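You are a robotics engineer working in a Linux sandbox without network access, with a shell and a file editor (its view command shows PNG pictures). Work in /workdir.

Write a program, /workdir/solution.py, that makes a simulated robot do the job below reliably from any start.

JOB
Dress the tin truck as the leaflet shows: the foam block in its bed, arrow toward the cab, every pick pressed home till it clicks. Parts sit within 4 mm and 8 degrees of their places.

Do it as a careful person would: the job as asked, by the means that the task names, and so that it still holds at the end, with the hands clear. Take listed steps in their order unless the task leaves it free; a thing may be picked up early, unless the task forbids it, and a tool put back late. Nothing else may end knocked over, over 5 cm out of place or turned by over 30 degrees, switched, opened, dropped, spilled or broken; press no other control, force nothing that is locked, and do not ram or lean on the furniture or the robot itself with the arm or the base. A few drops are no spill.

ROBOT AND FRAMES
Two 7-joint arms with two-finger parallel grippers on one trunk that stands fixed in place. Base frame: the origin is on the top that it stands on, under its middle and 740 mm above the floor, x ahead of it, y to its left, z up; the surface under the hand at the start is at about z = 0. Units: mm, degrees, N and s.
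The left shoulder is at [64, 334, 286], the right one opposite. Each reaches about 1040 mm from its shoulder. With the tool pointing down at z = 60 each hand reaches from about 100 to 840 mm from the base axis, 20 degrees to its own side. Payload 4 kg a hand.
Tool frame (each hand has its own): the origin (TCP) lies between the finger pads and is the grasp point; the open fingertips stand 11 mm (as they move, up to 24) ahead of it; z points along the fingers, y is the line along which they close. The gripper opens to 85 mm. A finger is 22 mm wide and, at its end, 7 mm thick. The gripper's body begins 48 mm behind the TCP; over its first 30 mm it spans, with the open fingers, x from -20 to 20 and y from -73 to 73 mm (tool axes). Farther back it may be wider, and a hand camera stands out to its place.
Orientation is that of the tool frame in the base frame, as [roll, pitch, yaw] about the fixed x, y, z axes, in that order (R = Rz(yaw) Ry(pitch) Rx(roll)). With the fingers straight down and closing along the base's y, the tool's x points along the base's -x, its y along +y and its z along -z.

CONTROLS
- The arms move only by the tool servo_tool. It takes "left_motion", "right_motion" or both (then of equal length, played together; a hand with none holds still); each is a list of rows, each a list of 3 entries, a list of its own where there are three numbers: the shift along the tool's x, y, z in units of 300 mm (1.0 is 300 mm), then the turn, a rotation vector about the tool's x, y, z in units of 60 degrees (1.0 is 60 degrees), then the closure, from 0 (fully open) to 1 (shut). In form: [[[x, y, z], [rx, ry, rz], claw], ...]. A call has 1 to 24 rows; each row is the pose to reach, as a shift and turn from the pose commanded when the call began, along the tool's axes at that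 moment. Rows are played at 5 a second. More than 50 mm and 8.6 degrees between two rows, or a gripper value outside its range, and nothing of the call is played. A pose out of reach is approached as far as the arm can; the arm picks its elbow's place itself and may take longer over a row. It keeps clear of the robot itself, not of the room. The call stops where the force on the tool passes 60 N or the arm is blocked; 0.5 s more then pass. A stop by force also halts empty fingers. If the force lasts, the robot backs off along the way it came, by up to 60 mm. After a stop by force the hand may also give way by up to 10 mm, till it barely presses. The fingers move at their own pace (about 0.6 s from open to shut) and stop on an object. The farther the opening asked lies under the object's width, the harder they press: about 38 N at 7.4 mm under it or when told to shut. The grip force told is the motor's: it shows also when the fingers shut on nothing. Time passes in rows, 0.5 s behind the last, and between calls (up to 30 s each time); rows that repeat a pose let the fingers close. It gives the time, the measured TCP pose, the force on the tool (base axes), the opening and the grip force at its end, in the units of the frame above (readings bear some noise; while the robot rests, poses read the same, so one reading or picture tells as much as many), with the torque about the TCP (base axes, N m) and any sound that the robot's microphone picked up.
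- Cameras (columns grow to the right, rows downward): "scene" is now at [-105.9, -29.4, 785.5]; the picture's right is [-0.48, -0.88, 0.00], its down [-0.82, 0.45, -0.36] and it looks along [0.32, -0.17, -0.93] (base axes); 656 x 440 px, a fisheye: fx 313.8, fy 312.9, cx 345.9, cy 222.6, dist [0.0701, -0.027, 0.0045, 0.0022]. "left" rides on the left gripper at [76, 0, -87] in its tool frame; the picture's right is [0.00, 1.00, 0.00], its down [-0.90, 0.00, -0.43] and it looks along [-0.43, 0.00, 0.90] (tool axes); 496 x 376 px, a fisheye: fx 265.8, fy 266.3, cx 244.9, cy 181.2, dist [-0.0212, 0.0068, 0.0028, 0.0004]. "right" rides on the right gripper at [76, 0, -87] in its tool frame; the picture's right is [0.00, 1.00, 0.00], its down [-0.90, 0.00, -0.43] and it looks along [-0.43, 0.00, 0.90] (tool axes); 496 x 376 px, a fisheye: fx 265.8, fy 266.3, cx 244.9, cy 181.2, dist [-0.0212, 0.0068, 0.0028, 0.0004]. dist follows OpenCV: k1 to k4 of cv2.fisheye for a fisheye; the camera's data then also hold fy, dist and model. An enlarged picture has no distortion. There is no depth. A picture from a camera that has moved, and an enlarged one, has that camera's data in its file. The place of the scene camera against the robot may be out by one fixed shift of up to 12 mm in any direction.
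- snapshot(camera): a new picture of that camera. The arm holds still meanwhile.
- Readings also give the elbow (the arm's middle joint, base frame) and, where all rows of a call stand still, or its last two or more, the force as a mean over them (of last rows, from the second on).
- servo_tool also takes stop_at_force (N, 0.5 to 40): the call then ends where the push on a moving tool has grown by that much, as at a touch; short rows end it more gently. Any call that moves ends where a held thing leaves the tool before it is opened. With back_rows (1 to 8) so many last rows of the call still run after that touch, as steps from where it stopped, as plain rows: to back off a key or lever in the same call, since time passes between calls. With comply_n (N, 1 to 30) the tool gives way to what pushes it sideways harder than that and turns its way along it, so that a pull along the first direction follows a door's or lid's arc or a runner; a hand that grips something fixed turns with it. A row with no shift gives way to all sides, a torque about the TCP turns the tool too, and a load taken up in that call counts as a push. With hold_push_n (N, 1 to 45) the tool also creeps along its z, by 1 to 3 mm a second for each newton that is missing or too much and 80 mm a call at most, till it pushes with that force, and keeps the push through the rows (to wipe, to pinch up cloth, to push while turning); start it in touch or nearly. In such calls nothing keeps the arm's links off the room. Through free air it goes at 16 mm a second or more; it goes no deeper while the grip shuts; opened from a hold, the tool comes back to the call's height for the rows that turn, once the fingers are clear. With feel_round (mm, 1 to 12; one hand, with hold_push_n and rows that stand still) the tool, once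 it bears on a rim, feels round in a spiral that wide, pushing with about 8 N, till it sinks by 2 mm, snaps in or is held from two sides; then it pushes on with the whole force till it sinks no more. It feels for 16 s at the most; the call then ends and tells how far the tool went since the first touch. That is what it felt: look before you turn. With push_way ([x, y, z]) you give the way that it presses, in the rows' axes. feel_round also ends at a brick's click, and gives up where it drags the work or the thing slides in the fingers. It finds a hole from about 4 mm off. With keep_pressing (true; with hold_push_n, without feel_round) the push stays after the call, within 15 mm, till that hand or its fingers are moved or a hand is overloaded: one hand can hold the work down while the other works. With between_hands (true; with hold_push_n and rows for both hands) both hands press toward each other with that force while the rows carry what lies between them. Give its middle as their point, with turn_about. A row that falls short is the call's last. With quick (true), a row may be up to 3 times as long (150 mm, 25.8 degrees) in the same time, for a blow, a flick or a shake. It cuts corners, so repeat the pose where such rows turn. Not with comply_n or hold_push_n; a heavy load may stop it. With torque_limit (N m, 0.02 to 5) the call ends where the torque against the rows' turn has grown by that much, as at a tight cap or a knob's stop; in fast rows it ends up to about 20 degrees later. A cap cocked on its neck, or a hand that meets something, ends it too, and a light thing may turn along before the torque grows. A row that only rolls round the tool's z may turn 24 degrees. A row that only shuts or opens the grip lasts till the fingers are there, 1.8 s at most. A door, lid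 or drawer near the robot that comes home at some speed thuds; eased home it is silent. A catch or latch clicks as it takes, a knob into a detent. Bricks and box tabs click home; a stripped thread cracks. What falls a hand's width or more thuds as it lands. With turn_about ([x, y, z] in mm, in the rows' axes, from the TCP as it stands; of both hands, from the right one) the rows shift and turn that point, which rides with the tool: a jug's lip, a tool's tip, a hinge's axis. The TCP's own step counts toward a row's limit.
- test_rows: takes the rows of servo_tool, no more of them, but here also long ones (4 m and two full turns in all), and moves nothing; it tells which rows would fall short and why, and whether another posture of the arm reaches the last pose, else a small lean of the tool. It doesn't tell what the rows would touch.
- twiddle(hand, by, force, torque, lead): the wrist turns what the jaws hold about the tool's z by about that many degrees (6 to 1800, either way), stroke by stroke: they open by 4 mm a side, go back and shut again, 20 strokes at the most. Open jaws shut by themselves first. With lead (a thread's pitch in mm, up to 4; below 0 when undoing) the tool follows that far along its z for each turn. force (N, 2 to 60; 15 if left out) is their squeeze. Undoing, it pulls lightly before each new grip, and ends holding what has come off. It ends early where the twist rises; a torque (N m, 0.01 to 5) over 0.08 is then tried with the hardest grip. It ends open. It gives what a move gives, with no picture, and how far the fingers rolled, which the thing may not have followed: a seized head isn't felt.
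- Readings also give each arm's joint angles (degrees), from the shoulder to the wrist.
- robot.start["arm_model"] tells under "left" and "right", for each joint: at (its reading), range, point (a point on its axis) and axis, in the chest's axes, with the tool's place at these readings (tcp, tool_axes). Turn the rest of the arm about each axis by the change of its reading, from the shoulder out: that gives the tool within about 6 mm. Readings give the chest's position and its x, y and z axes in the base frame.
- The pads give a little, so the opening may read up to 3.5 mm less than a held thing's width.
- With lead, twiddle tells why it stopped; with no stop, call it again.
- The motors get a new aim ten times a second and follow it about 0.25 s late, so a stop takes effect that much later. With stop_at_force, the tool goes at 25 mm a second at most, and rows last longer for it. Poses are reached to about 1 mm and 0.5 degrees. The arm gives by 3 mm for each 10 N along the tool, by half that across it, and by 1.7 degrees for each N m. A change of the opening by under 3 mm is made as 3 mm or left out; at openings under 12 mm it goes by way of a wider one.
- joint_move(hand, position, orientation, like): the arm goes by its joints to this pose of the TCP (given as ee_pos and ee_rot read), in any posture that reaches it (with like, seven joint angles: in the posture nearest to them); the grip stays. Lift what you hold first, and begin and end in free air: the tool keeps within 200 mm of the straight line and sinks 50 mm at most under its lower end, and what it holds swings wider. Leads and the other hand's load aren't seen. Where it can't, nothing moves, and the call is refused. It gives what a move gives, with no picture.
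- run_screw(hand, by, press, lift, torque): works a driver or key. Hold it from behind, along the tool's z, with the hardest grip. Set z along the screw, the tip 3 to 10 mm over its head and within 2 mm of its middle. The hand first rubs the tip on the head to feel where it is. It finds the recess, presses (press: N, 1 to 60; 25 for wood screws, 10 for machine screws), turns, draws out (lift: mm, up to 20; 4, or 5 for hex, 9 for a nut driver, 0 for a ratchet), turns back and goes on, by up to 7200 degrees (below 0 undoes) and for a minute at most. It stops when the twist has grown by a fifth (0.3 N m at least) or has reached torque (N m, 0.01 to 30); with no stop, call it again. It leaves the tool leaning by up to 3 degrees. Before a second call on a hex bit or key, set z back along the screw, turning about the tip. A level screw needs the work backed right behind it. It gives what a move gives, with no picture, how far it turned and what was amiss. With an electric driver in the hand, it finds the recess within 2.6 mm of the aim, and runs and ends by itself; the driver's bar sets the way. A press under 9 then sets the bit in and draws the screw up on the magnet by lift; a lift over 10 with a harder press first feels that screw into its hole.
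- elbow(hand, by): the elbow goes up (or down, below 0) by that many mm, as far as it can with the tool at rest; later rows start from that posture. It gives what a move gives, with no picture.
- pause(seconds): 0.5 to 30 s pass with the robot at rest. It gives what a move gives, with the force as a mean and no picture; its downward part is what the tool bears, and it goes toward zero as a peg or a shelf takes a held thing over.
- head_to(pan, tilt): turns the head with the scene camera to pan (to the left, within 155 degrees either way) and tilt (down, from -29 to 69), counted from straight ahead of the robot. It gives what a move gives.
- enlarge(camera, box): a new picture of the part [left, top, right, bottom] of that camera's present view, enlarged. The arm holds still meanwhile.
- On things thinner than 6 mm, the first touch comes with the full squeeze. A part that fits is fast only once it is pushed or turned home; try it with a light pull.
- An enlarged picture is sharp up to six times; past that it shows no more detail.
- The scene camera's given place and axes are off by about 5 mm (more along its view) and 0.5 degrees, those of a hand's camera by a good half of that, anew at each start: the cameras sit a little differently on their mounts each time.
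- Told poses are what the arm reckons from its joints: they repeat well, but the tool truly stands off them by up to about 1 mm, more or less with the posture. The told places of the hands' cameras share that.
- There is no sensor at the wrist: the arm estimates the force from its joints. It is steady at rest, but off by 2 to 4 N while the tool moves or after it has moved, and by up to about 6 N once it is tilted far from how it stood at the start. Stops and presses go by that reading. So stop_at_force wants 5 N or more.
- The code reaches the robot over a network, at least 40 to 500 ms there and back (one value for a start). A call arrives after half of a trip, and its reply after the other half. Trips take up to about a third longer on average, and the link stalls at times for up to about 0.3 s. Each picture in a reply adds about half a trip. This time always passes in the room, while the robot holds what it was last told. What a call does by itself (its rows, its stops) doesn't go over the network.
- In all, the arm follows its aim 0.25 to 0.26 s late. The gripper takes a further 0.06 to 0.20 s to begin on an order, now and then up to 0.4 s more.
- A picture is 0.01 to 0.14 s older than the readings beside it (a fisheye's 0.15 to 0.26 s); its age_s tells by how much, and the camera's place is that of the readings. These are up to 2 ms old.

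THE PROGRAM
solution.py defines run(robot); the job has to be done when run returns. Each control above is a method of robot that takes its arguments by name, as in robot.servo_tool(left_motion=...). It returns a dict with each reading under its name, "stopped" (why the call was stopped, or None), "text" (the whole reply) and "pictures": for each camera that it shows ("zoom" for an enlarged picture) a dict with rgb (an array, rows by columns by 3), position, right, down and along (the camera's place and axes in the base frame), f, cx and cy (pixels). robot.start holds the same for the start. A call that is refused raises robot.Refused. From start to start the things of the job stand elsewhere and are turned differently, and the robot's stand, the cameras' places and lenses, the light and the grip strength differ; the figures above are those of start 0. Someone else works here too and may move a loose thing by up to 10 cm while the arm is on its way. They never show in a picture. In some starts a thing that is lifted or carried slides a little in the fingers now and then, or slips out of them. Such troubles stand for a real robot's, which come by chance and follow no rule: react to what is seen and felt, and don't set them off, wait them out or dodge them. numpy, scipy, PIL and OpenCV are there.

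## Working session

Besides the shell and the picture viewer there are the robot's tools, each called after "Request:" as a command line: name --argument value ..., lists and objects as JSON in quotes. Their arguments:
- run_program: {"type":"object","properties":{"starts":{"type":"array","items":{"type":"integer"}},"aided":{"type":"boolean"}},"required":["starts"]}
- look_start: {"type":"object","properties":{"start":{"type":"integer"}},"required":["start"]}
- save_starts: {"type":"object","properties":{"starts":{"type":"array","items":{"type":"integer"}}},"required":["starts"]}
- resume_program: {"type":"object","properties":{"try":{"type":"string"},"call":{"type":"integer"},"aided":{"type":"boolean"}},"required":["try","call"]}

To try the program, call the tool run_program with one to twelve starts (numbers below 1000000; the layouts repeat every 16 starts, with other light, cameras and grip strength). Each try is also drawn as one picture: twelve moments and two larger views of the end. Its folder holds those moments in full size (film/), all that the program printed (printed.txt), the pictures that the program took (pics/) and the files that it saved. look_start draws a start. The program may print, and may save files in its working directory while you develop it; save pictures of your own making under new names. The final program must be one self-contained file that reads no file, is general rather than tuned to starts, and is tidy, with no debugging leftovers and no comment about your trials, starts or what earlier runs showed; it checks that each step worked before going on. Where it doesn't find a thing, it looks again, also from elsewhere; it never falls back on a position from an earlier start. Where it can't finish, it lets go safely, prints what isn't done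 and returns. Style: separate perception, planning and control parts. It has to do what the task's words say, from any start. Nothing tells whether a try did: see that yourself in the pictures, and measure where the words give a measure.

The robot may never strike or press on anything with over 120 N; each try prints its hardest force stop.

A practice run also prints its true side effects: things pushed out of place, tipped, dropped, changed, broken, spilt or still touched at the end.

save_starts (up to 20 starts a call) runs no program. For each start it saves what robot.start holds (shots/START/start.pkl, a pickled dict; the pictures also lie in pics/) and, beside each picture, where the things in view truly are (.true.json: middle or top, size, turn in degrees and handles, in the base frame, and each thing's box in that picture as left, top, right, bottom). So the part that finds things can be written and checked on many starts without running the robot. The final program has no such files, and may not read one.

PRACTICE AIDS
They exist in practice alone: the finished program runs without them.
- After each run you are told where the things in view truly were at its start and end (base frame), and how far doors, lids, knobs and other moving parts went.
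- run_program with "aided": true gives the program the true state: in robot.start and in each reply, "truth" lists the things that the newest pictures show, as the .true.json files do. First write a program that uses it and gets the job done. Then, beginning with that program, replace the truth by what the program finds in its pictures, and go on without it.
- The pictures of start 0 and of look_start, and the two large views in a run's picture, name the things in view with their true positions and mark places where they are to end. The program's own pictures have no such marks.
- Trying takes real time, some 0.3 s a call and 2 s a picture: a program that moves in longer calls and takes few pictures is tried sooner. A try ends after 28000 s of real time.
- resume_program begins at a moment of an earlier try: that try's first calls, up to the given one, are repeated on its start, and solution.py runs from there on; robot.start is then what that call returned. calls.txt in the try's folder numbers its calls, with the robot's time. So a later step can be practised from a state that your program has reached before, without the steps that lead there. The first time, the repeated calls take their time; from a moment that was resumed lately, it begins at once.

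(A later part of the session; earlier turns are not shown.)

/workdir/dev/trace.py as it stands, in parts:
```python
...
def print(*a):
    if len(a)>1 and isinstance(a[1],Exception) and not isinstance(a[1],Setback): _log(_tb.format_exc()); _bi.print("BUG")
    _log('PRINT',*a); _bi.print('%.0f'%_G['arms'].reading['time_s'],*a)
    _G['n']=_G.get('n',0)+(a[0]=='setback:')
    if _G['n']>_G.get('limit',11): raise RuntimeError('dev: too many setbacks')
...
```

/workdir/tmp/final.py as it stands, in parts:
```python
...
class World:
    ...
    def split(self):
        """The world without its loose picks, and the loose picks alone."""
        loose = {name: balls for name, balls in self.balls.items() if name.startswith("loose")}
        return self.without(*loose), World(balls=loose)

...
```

Request:
run_program --starts '[122,123,124,125,126,127,128,129,130,131]'

```text
start 122: the program ran to its end; ended at 1590 s after 789 calls; force stops 0; side effects: none; picture: runs/042_start122/film.png
truly, at the start (base frame, mm): bare tin truck middle [345.0, -143.0, 124.0], turned 90.0 degrees; floral foam block middle [536.0, -519.0, 56.0], turned 103.0 degrees; orange blossom pick middle [622.0, -203.0, 23.0], turned -87.0 degrees; orange blossom pick middle [487.0, 202.0, 23.0], turned 99.0 degrees; purple blossom pick middle [189.0, -396.0, 23.0], turned -146.0 degrees; purple blossom pick middle [564.0, -165.0, 23.0], turned 87.0 degrees; yellow blossom pick middle [550.0, -366.0, 23.0], turned -35.0 degrees; short red leaf pick middle [198.0, -716.0, 6.0], turned 143.0 degrees; short red leaf pick middle [447.0, -94.0, 53.0], turned 36.0 degrees; tall green leaf pick middle [364.0, -745.0, 6.0], turned 50.0 degrees; tall green leaf pick middle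 [442.0, -693.0, 6.0], turned 115.0 degrees; pink pumpkin pick middle [357.0, -413.0, 33.0], turned 85.0 degrees; cream pumpkin pick middle [574.0, -28.0, 27.0], turned -39.0 degrees; black sign pick middle [297.0, -550.0, 69.0], turned 90.0 degrees; bare truck rear wheels middle [345.0, -285.0, 40.0], turned to 0.0 degrees (shut 0.0, open 360.0); bare truck front wheels middle [345.0, -10.0, 40.0], turned to 0.0 degrees (shut 0.0, open 360.0)
truly, at the end (base frame, mm): bare tin truck middle [345.0, -150.0, 124.0], turned 90.0 degrees; floral foam block middle [346.0, -280.0, 102.0], turned 90.0 degrees; orange blossom pick middle [391.0, -250.0, 138.0], turned -172.0 degrees; orange blossom pick middle [301.0, -302.0, 138.0], turned -114.0 degrees; purple blossom pick middle [301.0, -250.0, 138.0], turned 136.0 degrees; purple blossom pick middle [391.0, -302.0, 138.0], turned 141.0 degrees; yellow blossom pick middle [346.0, -348.0, 138.0], turned -30.0 degrees; short red leaf pick middle [389.0, -346.0, 175.0], turned -92.0 degrees; short red leaf pick middle [303.0, -346.0, 175.0], turned 89.0 degrees; tall green leaf pick middle [301.0, -211.0, 196.0], turned -90.0 degrees; tall green leaf pick middle [391.0, -211.0, 196.0], turned -90.0 degrees; pink pumpkin pick middle [346.0, -230.0, 176.0], turned -34.0 degrees; cream pumpkin pick middle [346.0, -294.0, 173.0], turned 149.0 degrees; black sign pick middle [334.0, -263.0, 193.0], turned 90.0 degrees; square pick rack middle [335.0, -550.0, 17.0], turned 90.0 degrees; truck leaflet middle [55.0, -665.0, 133.0], turned 88.0 degrees
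truly, parts that move: bare truck rear wheels turns from 0 (shut) to 360 (open) degrees: 0 at the start, -11.9 to 4.8 on the way, -10.2 at the end; bare truck front wheels turns from 0 (shut) to 360 (open) degrees: 0 at the start, -11.9 to 4.4 on the way, -10.2 at the end
setback: no room for the right arm at its goal

start 123: the program ran to its end; ended at 1693 s after 800 calls; force stops 0; side effects: none; picture: runs/042_start123/film.png
truly, at the start (base frame, mm): bare tin truck middle [295.0, -92.0, 124.0], turned 90.0 degrees; floral foam block middle [489.0, -567.0, 56.0], turned -95.0 degrees; orange blossom pick middle [558.0, -71.0, 23.0], turned 149.0 degrees; orange blossom pick middle [445.0, 276.0, 23.0], turned -162.0 degrees; purple blossom pick middle [549.0, -317.0, 23.0], turned 64.0 degrees; purple blossom pick middle [558.0, -175.0, 23.0], turned 166.0 degrees; yellow blossom pick middle [494.0, -25.0, 41.0], turned 82.0 degrees; short red leaf pick middle [382.0, -584.0, 6.0], turned 173.0 degrees; short red leaf pick middle [386.0, 254.0, 6.0], turned 83.0 degrees; tall green leaf pick middle [413.0, -344.0, 6.0], turned -39.0 degrees; tall green leaf pick middle [238.0, -647.0, 6.0], turned 71.0 degrees; pink pumpkin pick middle [158.0, -399.0, 23.0], turned -15.0 degrees; cream pumpkin pick middle [529.0, 81.0, 26.0], turned -150.0 degrees; black sign pick middle [211.0, -456.0, 69.0], turned 92.0 degrees; bare truck rear wheels middle [295.0, -235.0, 40.0], turned to -0.0 degrees (shut 0.0, open 360.0); bare truck front wheels middle [295.0, 40.0, 40.0], turned to -0.0 degrees (shut 0.0, open 360.0)
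truly, at the end (base frame, mm): bare tin truck middle [295.0, -97.0, 124.0], turned 90.0 degrees; floral foam block middle [295.0, -228.0, 102.0], turned 90.0 degrees; orange blossom pick middle [340.0, -198.0, 138.0], turned -151.0 degrees; orange blossom pick middle [250.0, -251.0, 138.0], turned -125.0 degrees; purple blossom pick middle [340.0, -250.0, 138.0], turned 56.0 degrees; purple blossom pick middle [250.0, -199.0, 138.0], turned -136.0 degrees; yellow blossom pick middle [295.0, -296.0, 138.0], turned 27.0 degrees; short red leaf pick middle [338.0, -294.0, 175.0], turned 91.0 degrees; short red leaf pick middle [252.0, -295.0, 175.0], turned -90.0 degrees; tall green leaf pick middle [340.0, -159.0, 196.0], turned -90.0 degrees; tall green leaf pick middle [250.0, -160.0, 196.0], turned 90.0 degrees; pink pumpkin pick middle [295.0, -178.0, 176.0], turned -65.0 degrees; cream pumpkin pick middle [295.0, -242.0, 173.0], turned -87.0 degrees; black sign pick middle [283.0, -211.0, 193.0], turned 90.0 degrees
truly, parts that move: bare truck rear wheels turns from 0 (shut) to 360 (open) degrees: -0 at the start, -7.8 to 2.2 on the way, -6.9 at the end; bare truck front wheels turns from 0 (shut) to 360 (open) degrees: -0 at the start, -7.8 to 2.2 on the way, -6.8 at the end
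setback: the pink pumpkin is no longer where it was

start 124: the program ran to its end; ended at 1721 s after 842 calls; force stops 0; side effects: none; picture: runs/042_start124/film.png
truly, at the start (base frame, mm): bare tin truck middle [245.0, -142.0, 124.0], turned 90.0 degrees; floral foam block middle [374.0, -508.0, 56.0], turned 94.0 degrees; orange blossom pick middle [363.0, -405.0, 32.0], turned 175.0 degrees; orange blossom pick middle [511.0, -174.0, 23.0], turned -179.0 degrees; purple blossom pick middle [338.0, -649.0, 23.0], turned -147.0 degrees; purple blossom pick middle [402.0, 161.0, 23.0], turned 90.0 degrees; yellow blossom pick middle [483.0, -363.0, 23.0], turned 97.0 degrees; short red leaf pick middle [115.0, -539.0, 6.0], turned 173.0 degrees; short red leaf pick middle [411.0, 231.0, 6.0], turned 84.0 degrees; tall green leaf pick middle [194.0, -707.0, 6.0], turned 40.0 degrees; tall green leaf pick middle [377.0, -384.0, 6.0], turned -101.0 degrees; pink pumpkin pick middle [189.0, -443.0, 51.0], turned 102.0 degrees; cream pumpkin pick middle [526.0, -78.0, 31.0], turned 18.0 degrees; black sign pick middle [197.0, -550.0, 69.0], turned 90.0 degrees; long pick rack middle [410.0, -100.0, 17.0], turned 90.0 degrees; square pick rack middle [235.0, -550.0, 17.0], turned 90.0 degrees
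truly, at the end (base frame, mm): bare tin truck middle [245.0, -141.0, 124.0], turned 90.0 degrees; floral foam block middle [246.0, -271.0, 102.0], turned 89.0 degrees; orange blossom pick middle [201.0, -293.0, 138.0], turned -38.0 degrees; orange blossom pick middle [291.0, -242.0, 138.0], turned 118.0 degrees; purple blossom pick middle [291.0, -294.0, 138.0], turned 28.0 degrees; purple blossom pick middle [201.0, -241.0, 138.0], turned 61.0 degrees; yellow blossom pick middle [245.0, -339.0, 138.0], turned 180.0 degrees; short red leaf pick middle [288.0, -338.0, 175.0], turned 92.0 degrees; short red leaf pick middle [202.0, -337.0, 175.0], turned -90.0 degrees; tall green leaf pick middle [292.0, -203.0, 196.0], turned 89.0 degrees; tall green leaf pick middle [202.0, -202.0, 196.0], turned -91.0 degrees; pink pumpkin pick middle [247.0, -221.0, 176.0], turned 46.0 degrees; cream pumpkin pick middle [246.0, -285.0, 173.0], turned -38.0 degrees; black sign pick middle [234.0, -254.0, 193.0], turned -91.0 degrees; square pick rack middle [235.0, -550.0, 17.0], turned 90.0 degrees
truly, parts that move: bare truck rear wheels turns from 0 (shut) to 360 (open) degrees: -0 at the start, -7.6 to 5.7 on the way, 1.7 at the end; bare truck front wheels turns from 0 (shut) to 360 (open) degrees: -0 at the start, -7.5 to 5.7 on the way, 1.7 at the end
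setback: the fingers missed the foam's ridge
setback: the purple blossom has slipped out of the fingers
setback: the yellow blossom has slipped out of the fingers
setback: the green leaf did not click

start 125: the program ran to its end; ended at 1491 s after 756 calls; force stops 0; side effects: none; picture: runs/042_start125/film.png
truly, at the start (base frame, mm): bare tin truck middle [295.0, -93.0, 124.0], turned 90.0 degrees; floral foam block middle [420.0, -421.0, 56.0], turned -89.0 degrees; orange blossom pick middle [271.0, -361.0, 23.0], turned -161.0 degrees; orange blossom pick middle [370.0, 221.0, 23.0], turned 59.0 degrees; purple blossom pick middle [541.0, -382.0, 23.0], turned -20.0 degrees; purple blossom pick middle [550.0, 102.0, 23.0], turned -152.0 degrees; yellow blossom pick middle [526.0, -253.0, 23.0], turned -121.0 degrees; short red leaf pick middle [422.0, -605.0, 6.0], turned 97.0 degrees; short red leaf pick middle [440.0, 54.0, 78.0], turned 47.0 degrees; tall green leaf pick middle [18.0, -149.0, 6.0], turned 44.0 degrees; tall green leaf pick middle [228.0, -670.0, 6.0], turned -104.0 degrees; pink pumpkin pick middle [154.0, -629.0, 27.0], turned -119.0 degrees; cream pumpkin pick middle [510.0, -52.0, 26.0], turned 145.0 degrees; black sign pick middle [247.0, -500.0, 69.0], turned 90.0 degrees; bare truck rear wheels middle [295.0, -235.0, 40.0], turned to -0.0 degrees (shut 0.0, open 360.0); long pick rack middle [443.0, -59.0, 17.0], turned 91.0 degrees
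truly, at the end (base frame, mm): bare tin truck middle [295.0, -91.0, 124.0], turned 90.0 degrees; floral foam block middle [295.0, -221.0, 102.0], turned 90.0 degrees; orange blossom pick middle [340.0, -191.0, 138.0], turned -21.0 degrees; orange blossom pick middle [251.0, -244.0, 138.0], turned 96.0 degrees; purple blossom pick middle [341.0, -243.0, 138.0], turned 57.0 degrees; purple blossom pick middle [250.0, -192.0, 138.0], turned 66.0 degrees; yellow blossom pick middle [296.0, -289.0, 138.0], turned 84.0 degrees; short red leaf pick middle [339.0, -287.0, 175.0], turned -91.0 degrees; short red leaf pick middle [253.0, -288.0, 175.0], turned 91.0 degrees; tall green leaf pick middle [340.0, -152.0, 196.0], turned 90.0 degrees; tall green leaf pick middle [250.0, -153.0, 196.0], turned -89.0 degrees; pink pumpkin pick middle [295.0, -171.0, 176.0], turned -17.0 degrees; cream pumpkin pick middle [296.0, -235.0, 173.0], turned -172.0 degrees; black sign pick middle [283.0, -204.0, 193.0], turned 91.0 degrees; square pick rack middle [285.0, -500.0, 17.0], turned 90.0 degrees
truly, parts that move: bare truck rear wheels turns from 0 (shut) to 360 (open) degrees: -0 at the start, -2.6 to 8.7 on the way, 2.5 at the end; bare truck front wheels turns from 0 (shut) to 360 (open) degrees: -0 at the start, -0.7 to 8.4 on the way, 2.5 at the end
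setback: no free way for the right arm
setback: the orange blossom is no longer where it was
setback: the green leaf has slipped out of the fingers
setback: the green leaf has slipped out of the fingers

start 126: the program ran to its end; ended at 1467 s after 775 calls; force stops 0; side effects: none; picture: runs/042_start126/film.png
truly, at the start (base frame, mm): bare tin truck middle [345.0, -143.0, 124.0], turned 90.0 degrees; floral foam block middle [518.0, -527.0, 56.0], turned -139.0 degrees; orange blossom pick middle [553.0, -363.0, 23.0], turned -8.0 degrees; orange blossom pick middle [515.0, 184.0, 23.0], turned 140.0 degrees; purple blossom pick middle [261.0, -701.0, 23.0], turned -95.0 degrees; purple blossom pick middle [593.0, -161.0, 23.0], turned 4.0 degrees; yellow blossom pick middle [587.0, -7.0, 23.0], turned -78.0 degrees; short red leaf pick middle [461.0, -82.0, 6.0], turned -176.0 degrees; tall green leaf pick middle [297.0, -475.0, 99.0], turned 14.0 degrees; tall green leaf pick middle [217.0, -639.0, 6.0], turned -11.0 degrees; pink pumpkin pick middle [360.0, -696.0, 27.0], turned 3.0 degrees; cream pumpkin pick middle [589.0, -275.0, 26.0], turned 112.0 degrees; black sign pick middle [297.0, -550.0, 69.0], turned 90.0 degrees; bare truck front wheels middle [345.0, -10.0, 40.0], turned to -0.0 degrees (shut 0.0, open 360.0); bare truck rear wheels middle [345.0, -285.0, 40.0], turned to -0.0 degrees (shut 0.0, open 360.0)
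truly, at the end (base frame, mm): bare tin truck middle [345.0, -130.0, 124.0], turned 90.0 degrees; floral foam block middle [346.0, -260.0, 102.0], turned 91.0 degrees; orange blossom pick middle [390.0, -230.0, 138.0], turned 97.0 degrees; orange blossom pick middle [301.0, -282.0, 138.0], turned -111.0 degrees; purple blossom pick middle [391.0, -282.0, 138.0], turned -111.0 degrees; purple blossom pick middle [300.0, -230.0, 138.0], turned -168.0 degrees; yellow blossom pick middle [346.0, -328.0, 138.0], turned 33.0 degrees; short red leaf pick middle [303.0, -326.0, 175.0], turned 90.0 degrees; short red leaf pick middle [389.0, -326.0, 175.0], turned 90.0 degrees; tall green leaf pick middle [300.0, -191.0, 196.0], turned 91.0 degrees; tall green leaf pick middle [390.0, -191.0, 196.0], turned -90.0 degrees; pink pumpkin pick middle [345.0, -210.0, 176.0], turned -76.0 degrees; cream pumpkin pick middle [346.0, -274.0, 173.0], turned 151.0 degrees; black sign pick middle [333.0, -243.0, 193.0], turned 92.0 degrees; square pick rack middle [331.0, -542.0, 17.0], turned 90.0 degrees; truck leaflet middle [46.0, -657.0, 133.0], turned 92.0 degrees
truly, parts that move: bare truck front wheels turns from 0 (shut) to 360 (open) degrees: -0 at the start, -2.9 to 119.5 on the way, 17.4 at the end; bare truck rear wheels turns from 0 (shut) to 360 (open) degrees: -0 at the start, -2.9 to 119.5 on the way, 17.4 at the end
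setback: the pink pumpkin has slipped out of the fingers
setback: the right arm did not get to its goal

start 127: the program ran to its end; ended at 1491 s after 748 calls; force stops 0; side effects: none; picture: runs/042_start127/film.png
truly, at the start (base frame, mm): bare tin truck middle [295.0, -143.0, 124.0], turned 90.0 degrees; floral foam block middle [416.0, -474.0, 56.0], turned 177.0 degrees; orange blossom pick middle [473.0, -654.0, 23.0], turned -136.0 degrees; orange blossom pick middle [550.0, -131.0, 23.0], turned 70.0 degrees; purple blossom pick middle [286.0, -416.0, 23.0], turned 5.0 degrees; purple blossom pick middle [528.0, -294.0, 23.0], turned 131.0 degrees; yellow blossom pick middle [453.0, -351.0, 23.0], turned -42.0 degrees; short red leaf pick middle [274.0, -659.0, 78.0], turned 91.0 degrees; short red leaf pick middle [515.0, 34.0, 6.0], turned -160.0 degrees; tall green leaf pick middle [323.0, -728.0, 6.0], turned -110.0 degrees; tall green leaf pick middle [195.0, -398.0, 6.0], turned 27.0 degrees; pink pumpkin pick middle [249.0, -733.0, 28.0], turned 31.0 degrees; cream pumpkin pick middle [538.0, 222.0, 26.0], turned -89.0 degrees; black sign pick middle [197.0, -586.0, 69.0], turned 91.0 degrees; truck leaflet middle [25.0, -656.0, 133.0], turned 93.0 degrees; square pick rack middle [234.0, -585.0, 17.0], turned 91.0 degrees
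truly, at the end (base frame, mm): bare tin truck middle [296.0, -140.0, 124.0], turned 90.0 degrees; floral foam block middle [296.0, -271.0, 102.0], turned 90.0 degrees; orange blossom pick middle [251.0, -293.0, 138.0], turned 128.0 degrees; orange blossom pick middle [341.0, -241.0, 138.0], turned -149.0 degrees; purple blossom pick middle [251.0, -241.0, 138.0], turned -135.0 degrees; purple blossom pick middle [341.0, -293.0, 138.0], turned -61.0 degrees; yellow blossom pick middle [296.0, -339.0, 138.0], turned -170.0 degrees; short red leaf pick middle [253.0, -337.0, 175.0], turned 90.0 degrees; short red leaf pick middle [339.0, -337.0, 175.0], turned 91.0 degrees; tall green leaf pick middle [341.0, -202.0, 196.0], turned 90.0 degrees; tall green leaf pick middle [251.0, -202.0, 196.0], turned -89.0 degrees; pink pumpkin pick middle [296.0, -221.0, 176.0], turned -177.0 degrees; cream pumpkin pick middle [296.0, -285.0, 173.0], turned -154.0 degrees; black sign pick middle [284.0, -254.0, 193.0], turned -90.0 degrees; square pick rack middle [231.0, -585.0, 17.0], turned 89.0 degrees; truck leaflet middle [25.0, -656.0, 133.0], turned 93.0 degrees
truly, parts that move: bare truck front wheels turns from 0 (shut) to 360 (open) degrees: -0 at the start, -0.7 to 11.7 on the way, 4 at the end; bare truck rear wheels turns from 0 (shut) to 360 (open) degrees: -0 at the start, -3.8 to 11.3 on the way, 3.7 at the end

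start 128: the program ran to its end; ended at 1505 s after 788 calls; force stops 0; side effects: none; picture: runs/042_start128/film.png
truly, at the start (base frame, mm): bare tin truck middle [345.0, -142.0, 124.0], turned 90.0 degrees; floral foam block middle [522.0, -604.0, 56.0], turned 48.0 degrees; orange blossom pick middle [290.0, -412.0, 23.0], turned 167.0 degrees; orange blossom pick middle [502.0, 217.0, 23.0], turned -72.0 degrees; purple blossom pick middle [542.0, -373.0, 23.0], turned -157.0 degrees; purple blossom pick middle [594.0, -12.0, 23.0], turned 119.0 degrees; yellow blossom pick middle [467.0, -428.0, 23.0], turned -90.0 degrees; short red leaf pick middle [392.0, -406.0, 6.0], turned -165.0 degrees; short red leaf pick middle [438.0, 98.0, 6.0], turned 136.0 degrees; tall green leaf pick middle [192.0, -519.0, 6.0], turned -160.0 degrees; tall green leaf pick middle [611.0, -435.0, 6.0], turned -166.0 degrees; pink pumpkin pick middle [208.0, -698.0, 27.0], turned -115.0 degrees; cream pumpkin pick middle [591.0, 67.0, 26.0], turned -93.0 degrees; black sign pick middle [266.0, -591.0, 69.0], turned 98.0 degrees; bare truck rear wheels middle [345.0, -285.0, 40.0], turned to -0.0 degrees (shut 0.0, open 360.0); long pick rack middle [510.0, -100.0, 17.0], turned 90.0 degrees
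truly, at the end (base frame, mm): bare tin truck middle [345.0, -142.0, 124.0], turned 90.0 degrees; floral foam block middle [346.0, -272.0, 102.0], turned 90.0 degrees; orange blossom pick middle [391.0, -242.0, 138.0], turned 10.0 degrees; orange blossom pick middle [301.0, -294.0, 138.0], turned 97.0 degrees; purple blossom pick middle [391.0, -294.0, 138.0], turned -108.0 degrees; purple blossom pick middle [301.0, -242.0, 138.0], turned -45.0 degrees; yellow blossom pick middle [346.0, -340.0, 138.0], turned 180.0 degrees; short red leaf pick middle [389.0, -338.0, 175.0], turned 92.0 degrees; short red leaf pick middle [303.0, -338.0, 175.0], turned 89.0 degrees; tall green leaf pick middle [301.0, -203.0, 196.0], turned -88.0 degrees; tall green leaf pick middle [391.0, -203.0, 196.0], turned 89.0 degrees; pink pumpkin pick middle [346.0, -222.0, 176.0], turned -69.0 degrees; cream pumpkin pick middle [346.0, -286.0, 173.0], turned 62.0 degrees; black sign pick middle [334.0, -255.0, 193.0], turned 91.0 degrees; square pick rack middle [304.0, -586.0, 17.0], turned 98.0 degrees; truck leaflet middle [46.0, -640.0, 133.0], turned 90.0 degrees
truly, parts that move: bare truck rear wheels turns from 0 (shut) to 360 (open) degrees: -0 at the start, -7.1 to 3.9 on the way, 0.6 at the end; bare truck front wheels turns from 0 (shut) to 360 (open) degrees: -0 at the start, -7 to 2.9 on the way, 0.6 at the end
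setback: the red leaf missed its hole

start 129: the program ran to its end; ended at 1461 s after 783 calls; force stops 0; side effects: none; picture: runs/042_start129/film.png
truly, at the start (base frame, mm): bare tin truck middle [245.0, -142.0, 124.0], turned 90.0 degrees; floral foam block middle [458.0, -562.0, 56.0], turned 73.0 degrees; orange blossom pick middle [488.0, -115.0, 23.0], turned -79.0 degrees; orange blossom pick middle [503.0, 16.0, 23.0], turned 145.0 degrees; purple blossom pick middle [339.0, -616.0, 23.0], turned 21.0 degrees; purple blossom pick middle [502.0, -353.0, 23.0], turned 61.0 degrees; yellow blossom pick middle [392.0, -356.0, 23.0], turned -5.0 degrees; short red leaf pick middle [119.0, -557.0, 6.0], turned -161.0 degrees; short red leaf pick middle [402.0, 256.0, 6.0], turned -36.0 degrees; tall green leaf pick middle [214.0, -531.0, 43.0], turned -134.0 degrees; tall green leaf pick middle [148.0, -634.0, 6.0], turned 179.0 degrees; pink pumpkin pick middle [134.0, -487.0, 28.0], turned -9.0 degrees; cream pumpkin pick middle [391.0, 161.0, 26.0], turned 49.0 degrees; black sign pick middle [198.0, -550.0, 69.0], turned 90.0 degrees; truck leaflet middle [-67.0, -643.0, 133.0], turned 92.0 degrees; square pick rack middle [235.0, -550.0, 17.0], turned 90.0 degrees
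truly, at the end (base frame, mm): bare tin truck middle [245.0, -145.0, 124.0], turned 90.0 degrees; floral foam block middle [246.0, -276.0, 102.0], turned 89.0 degrees; orange blossom pick middle [291.0, -246.0, 138.0], turned 109.0 degrees; orange blossom pick middle [201.0, -297.0, 138.0], turned 136.0 degrees; purple blossom pick middle [201.0, -245.0, 138.0], turned 7.0 degrees; purple blossom pick middle [291.0, -298.0, 138.0], turned -27.0 degrees; yellow blossom pick middle [245.0, -344.0, 138.0], turned -22.0 degrees; short red leaf pick middle [202.0, -341.0, 175.0], turned -90.0 degrees; short red leaf pick middle [288.0, -342.0, 175.0], turned -92.0 degrees; tall green leaf pick middle [202.0, -206.0, 196.0], turned -91.0 degrees; tall green leaf pick middle [292.0, -207.0, 196.0], turned 90.0 degrees; pink pumpkin pick middle [246.0, -226.0, 176.0], turned -144.0 degrees; cream pumpkin pick middle [246.0, -290.0, 173.0], turned 115.0 degrees; black sign pick middle [234.0, -258.0, 193.0], turned -90.0 degrees; square pick rack middle [235.0, -550.0, 17.0], turned 90.0 degrees
truly, parts that move: bare truck front wheels turns from 0 (shut) to 360 (open) degrees: -0 at the start, -4.1 to 1.8 on the way, -3.9 at the end; bare truck rear wheels turns from 0 (shut) to 360 (open) degrees: -0 at the start, -4.6 to 1.7 on the way, -4.1 at the end
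setback: the red leaf is no longer where it was

start 130: the program ran to its end; ended at 1770 s after 822 calls; force stops 0; side effects: none; picture: runs/042_start130/film.png
truly, at the start (base frame, mm): bare tin truck middle [295.0, -143.0, 124.0], turned 90.0 degrees; floral foam block middle [476.0, -478.0, 56.0], turned -93.0 degrees; orange blossom pick middle [491.0, -356.0, 16.0], turned -69.0 degrees; orange blossom pick middle [498.0, 234.0, 23.0], turned 160.0 degrees; purple blossom pick middle [462.0, -629.0, 23.0], turned 49.0 degrees; purple blossom pick middle [528.0, -230.0, 23.0], turned -63.0 degrees; yellow blossom pick middle [529.0, -92.0, 23.0], turned 59.0 degrees; short red leaf pick middle [314.0, -408.0, 6.0], turned 97.0 degrees; short red leaf pick middle [307.0, 195.0, 6.0], turned 117.0 degrees; tall green leaf pick middle [243.0, -659.0, 6.0], turned -103.0 degrees; tall green leaf pick middle [249.0, -429.0, 6.0], turned 91.0 degrees; pink pumpkin pick middle [161.0, -493.0, 27.0], turned 77.0 degrees; cream pumpkin pick middle [544.0, 35.0, 26.0], turned -180.0 degrees; black sign pick middle [255.0, -549.0, 69.0], turned 88.0 degrees; square pick rack middle [292.0, -550.0, 17.0], turned 88.0 degrees; truck leaflet middle [-4.0, -640.0, 133.0], turned 90.0 degrees
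truly, at the end (base frame, mm): bare tin truck middle [295.0, -138.0, 124.0], turned 90.0 degrees; floral foam block middle [296.0, -266.0, 102.0], turned 90.0 degrees; orange blossom pick middle [341.0, -236.0, 138.0], turned -44.0 degrees; orange blossom pick middle [251.0, -288.0, 138.0], turned 142.0 degrees; purple blossom pick middle [251.0, -236.0, 138.0], turned 37.0 degrees; purple blossom pick middle [341.0, -288.0, 138.0], turned 25.0 degrees; yellow blossom pick middle [296.0, -334.0, 138.0], turned 178.0 degrees; short red leaf pick middle [339.0, -332.0, 175.0], turned 90.0 degrees; short red leaf pick middle [253.0, -332.0, 175.0], turned 91.0 degrees; tall green leaf pick middle [251.0, -197.0, 196.0], turned -89.0 degrees; tall green leaf pick middle [341.0, -197.0, 196.0], turned -90.0 degrees; pink pumpkin pick middle [296.0, -216.0, 176.0], turned 122.0 degrees; cream pumpkin pick middle [296.0, -280.0, 173.0], turned -72.0 degrees; black sign pick middle [284.0, -249.0, 193.0], turned 91.0 degrees; square pick rack middle [292.0, -550.0, 17.0], turned 88.0 degrees
truly, parts that move: bare truck front wheels turns from 0 (shut) to 360 (open) degrees: 0 at the start, 0 to 7.7 on the way, 6.2 at the end; bare truck rear wheels turns from 0 (shut) to 360 (open) degrees: 0 at the start, -0.4 to 8.8 on the way, 6.1 at the end
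setback: the purple blossom has slipped out of the fingers
setback: the green leaf has slipped out of the fingers
setback: the green leaf has slipped out of the fingers

start 131: the program ran to its end; ended at 1499 s after 765 calls; force stops 0; side effects: none; picture: runs/042_start131/film.png
truly, at the start (base frame, mm): bare tin truck middle [245.0, -142.0, 124.0], turned 90.0 degrees; floral foam block middle [454.0, -539.0, 56.0], turned -112.0 degrees; orange blossom pick middle [409.0, -316.0, 34.0], turned 11.0 degrees; orange blossom pick middle [481.0, 26.0, 23.0], turned -99.0 degrees; purple blossom pick middle [119.0, -694.0, 23.0], turned 133.0 degrees; purple blossom pick middle [226.0, 145.0, 23.0], turned -23.0 degrees; yellow blossom pick middle [471.0, -262.0, 32.0], turned -130.0 degrees; short red leaf pick middle [120.0, -568.0, 6.0], turned -44.0 degrees; short red leaf pick middle [500.0, -129.0, 6.0], turned -18.0 degrees; tall green leaf pick middle [385.0, -387.0, 6.0], turned -127.0 degrees; tall green leaf pick middle [281.0, -380.0, 6.0], turned -149.0 degrees; pink pumpkin pick middle [122.0, -485.0, 27.0], turned 137.0 degrees; cream pumpkin pick middle [501.0, -320.0, 26.0], turned -133.0 degrees; black sign pick middle [197.0, -550.0, 69.0], turned 90.0 degrees; long pick rack middle [410.0, -100.0, 17.0], turned 90.0 degrees; square pick rack middle [235.0, -550.0, 17.0], turned 90.0 degrees
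truly, at the end (base frame, mm): bare tin truck middle [245.0, -145.0, 124.0], turned 90.0 degrees; floral foam block middle [245.0, -277.0, 102.0], turned 90.0 degrees; orange blossom pick middle [200.0, -299.0, 138.0], turned 123.0 degrees; orange blossom pick middle [290.0, -246.0, 138.0], turned -151.0 degrees; purple blossom pick middle [200.0, -247.0, 138.0], turned 93.0 degrees; purple blossom pick middle [290.0, -298.0, 138.0], turned 165.0 degrees; yellow blossom pick middle [245.0, -345.0, 138.0], turned 30.0 degrees; short red leaf pick middle [202.0, -343.0, 175.0], turned 91.0 degrees; short red leaf pick middle [288.0, -342.0, 175.0], turned -89.0 degrees; tall green leaf pick middle [289.0, -207.0, 196.0], turned 92.0 degrees; tall green leaf pick middle [199.0, -208.0, 196.0], turned -89.0 degrees; pink pumpkin pick middle [244.0, -227.0, 176.0], turned 166.0 degrees; cream pumpkin pick middle [245.0, -291.0, 173.0], turned 113.0 degrees; black sign pick middle [233.0, -260.0, 193.0], turned -89.0 degrees; square pick rack middle [235.0, -550.0, 17.0], turned 90.0 degrees
truly, parts that move: bare truck rear wheels turns from 0 (shut) to 360 (open) degrees: -0 at the start, -5.5 to 5 on the way, -3.3 at the end; bare truck front wheels turns from 0 (shut) to 360 (open) degrees: -0 at the start, -5.5 to 4.5 on the way, -3.3 at the end
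```

```bash
cd /workdir; ls runs/042_start130; cat > tmp/a.py <<'E'
import numpy as np
# truck x,y ; foam x,y,turn ; picks in the order orange,orange,purple,purple,yellow,red,red,green,green,pink,cream,sign (x,y,z)
D={122:((345,-150),(346,-280,90),[(391,-250),(301,-302),(301,-250),(391,-302),(346,-348),(389,-346),(303,-346),(301,-211),(391,-211),(346,-230),(346,-294),(334,-263)]),
123:((295,-97),(295,-228,90),[(340,-198),(250,-251),(340,-250),(250,-199),(295,-296),(338,-294),(252,-295),(340,-159),(250,-160),(295,-178),(295,-242),(283,-211)]),
124:((245,-141),(246,-271,89),[(201,-293),(291,-242),(291,-294),(201,-241),(245,-339),(288,-338),(202,-337),(292,-203),(202,-202),(247,-221),(246,-285),(234,-254)]),
125:((295,-91),(295,-221,90),[(340,-191),(251,-244),(341,-243),(250,-192),(296,-289),(339,-287),(253,-288),(340,-152),(250,-153),(295,-171),(296,-235),(283,-204)]),
126:((345,-130),(346,-260,91),[(390,-230),(301,-282),(391,-282),(300,-230),(346,-328),(303,-326),(389,-326),(300,-191),(390,-191),(345,-210),(346,-274),(333,-243)]),
127:((296,-140),(296,-271,90),[(251,-293),(341,-241),(251,-241),(341,-293),(296,-339),(253,-337),(339,-337),(341,-202),(251,-202),(296,-221),(296,-285),(284,-254)]),
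128:((345,-142),(346,-272,90),[(391,-242),(301,-294),(391,-294),(301,-242),(346,-340),(389,-338),(303,-338),(301,-203),(391,-203),(346,-222),(346,-286),(334,-255)]),
129:((245,-145),(246,-276,89),[(291,-246),(201,-297),(201,-245),(291,-298),(245,-344),(202,-341),(288,-342),(202,-206),(292,-207),(246,-226),(246,-290),(234,-258)]),
130:((295,-138),(296,-266,90),[(341,-236),(251,-288),(251,-236),(341,-288),(296,-334),(339,-332),(253,-332),(251,-197),(341,-197),(296,-216),(296,-280),(284,-249)]),
131:((245,-145),(245,-277,90),[(200,-299),(290,-246),(200,-247),(290,-298),(245,-345),(202,-343),(288,-342),(289,-207),(199,-208),(244,-227),(245,-291),(233,-260)])}
H=dict(orange=[(31,-45),(-21,45)],purple=[(-21,-45),(31,45)],yellow=[(-67,0)],red=[(-65,-43),(-65,43)],green=[(70,-45),(70,45)],pink=[(51,0)],cream=[(-13,0)],sign=[(18,12)])
K='orange orange purple purple yellow red red green green pink cream sign'.split()
for s,(t,f,P) in D.items():
    seat=np.array([t[0],t[1]-131.]); worst=0
    for k,p in zip(K,P):
        d=np.subtract(p,seat); loc=np.array([d[1],-d[0]]); worst=max(worst,min(np.linalg.norm(loc-h) for h in H[k]))
    print(s,'foam off its seat',np.subtract(f[:2],seat),'worst pick off its place in the truck %.1f'%worst)
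E
python tmp/a.py; ls start0 start0/pics; cat runs/042_start12[2-6]/printed.txt | head -20
```

```text
calls.txt
film
film.png
pics
printed.txt
solution.py
122 foam off its seat [1. 1.] worst pick off its place in the truck 1.0
123 foam off its seat [0. 0.] worst pick off its place in the truck 2.0
124 foam off its seat [1. 1.] worst pick off its place in the truck 2.2
125 foam off its seat [0. 1.] worst pick off its place in the truck 1.4
126 foam off its seat [1. 1.] worst pick off its place in the truck 1.0
127 foam off its seat [0. 0.] worst pick off its place in the truck 1.0
128 foam off its seat [1. 1.] worst pick off its place in the truck 1.0
129 foam off its seat [1. 0.] worst pick off its place in the truck 2.2
130 foam off its seat [1. 3.] worst pick off its place in the truck 2.2
131 foam off its seat [ 0. -1.] worst pick off its place in the truck 2.2
start0:
pics

start0/pics:
000_left.json
000_left.png
000_right.json
000_right.png
000_scene.json
000_scene.png
setback: no room for the right arm at its goal
setback: the pink pumpkin is no longer where it was
setback: the fingers missed the foam's ridge
setback: the purple blossom has slipped out of the fingers
setback: the yellow blossom has slipped out of the fingers
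setback: the green leaf did not click
setback: no free way for the right arm
setback: the orange blossom is no longer where it was
setback: the green leaf has slipped out of the fingers
setback: the green leaf has slipped out of the fingers
setback: the pink pumpkin has slipped out of the fingers
setback: the right arm did not get to its goal
```

View /workdir/runs/042_start130/film.png

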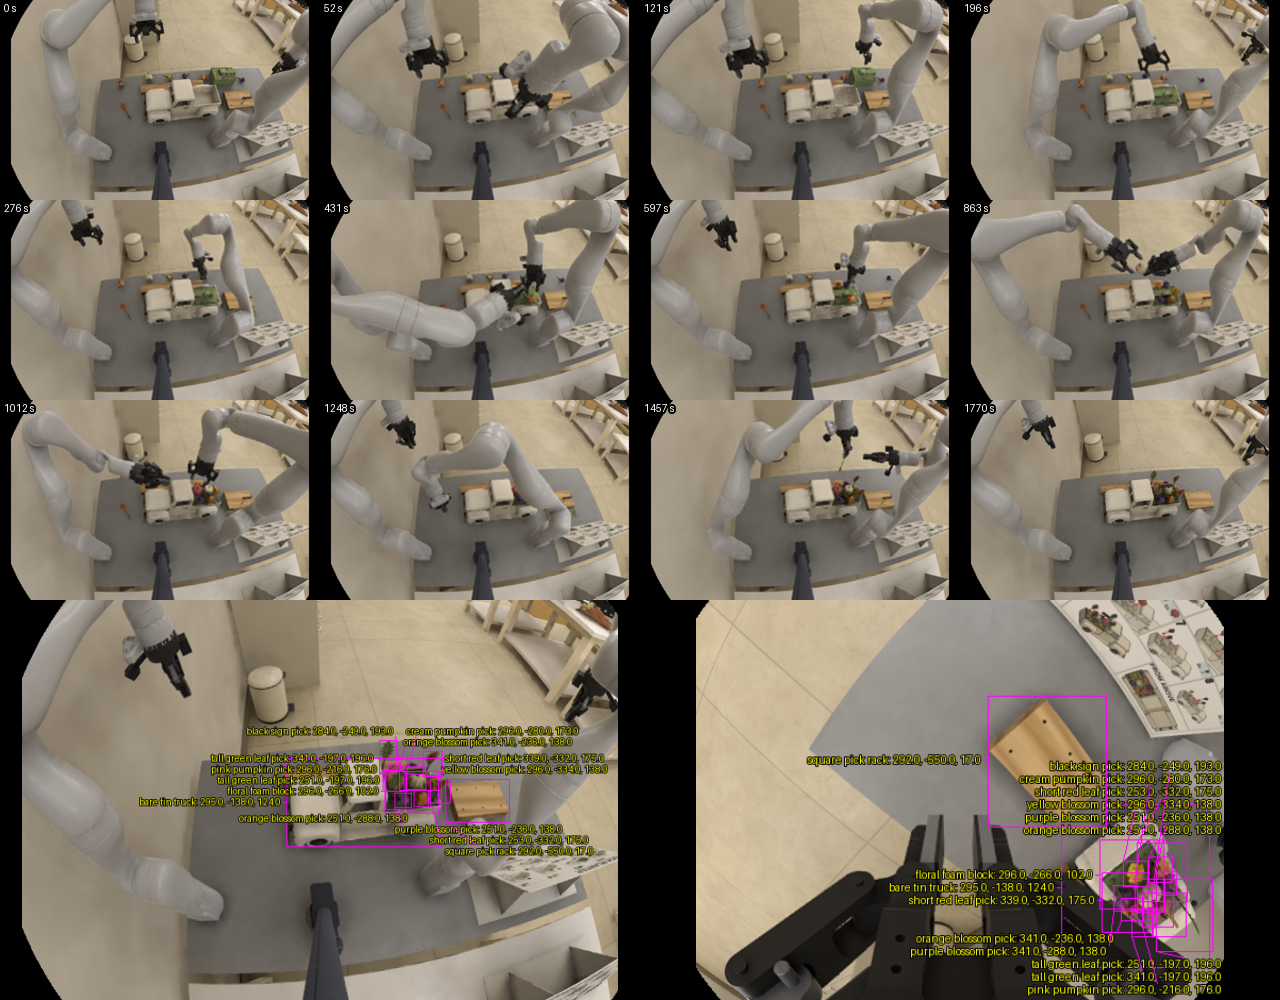

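```bash
cd /workdir; grep -n -i "stop\|block" runs/042_start126/calls.txt | cut -c1-200 | head -8; sed -n 1,3p runs/042_start126/calls.txt | cut -c1-250; cmp solution.py runs/042_start126/solution.py && echo same
```

```text
1 3.2 s joint_move
2 6.2 s joint_move
3 8.3 s joint_move
same
```

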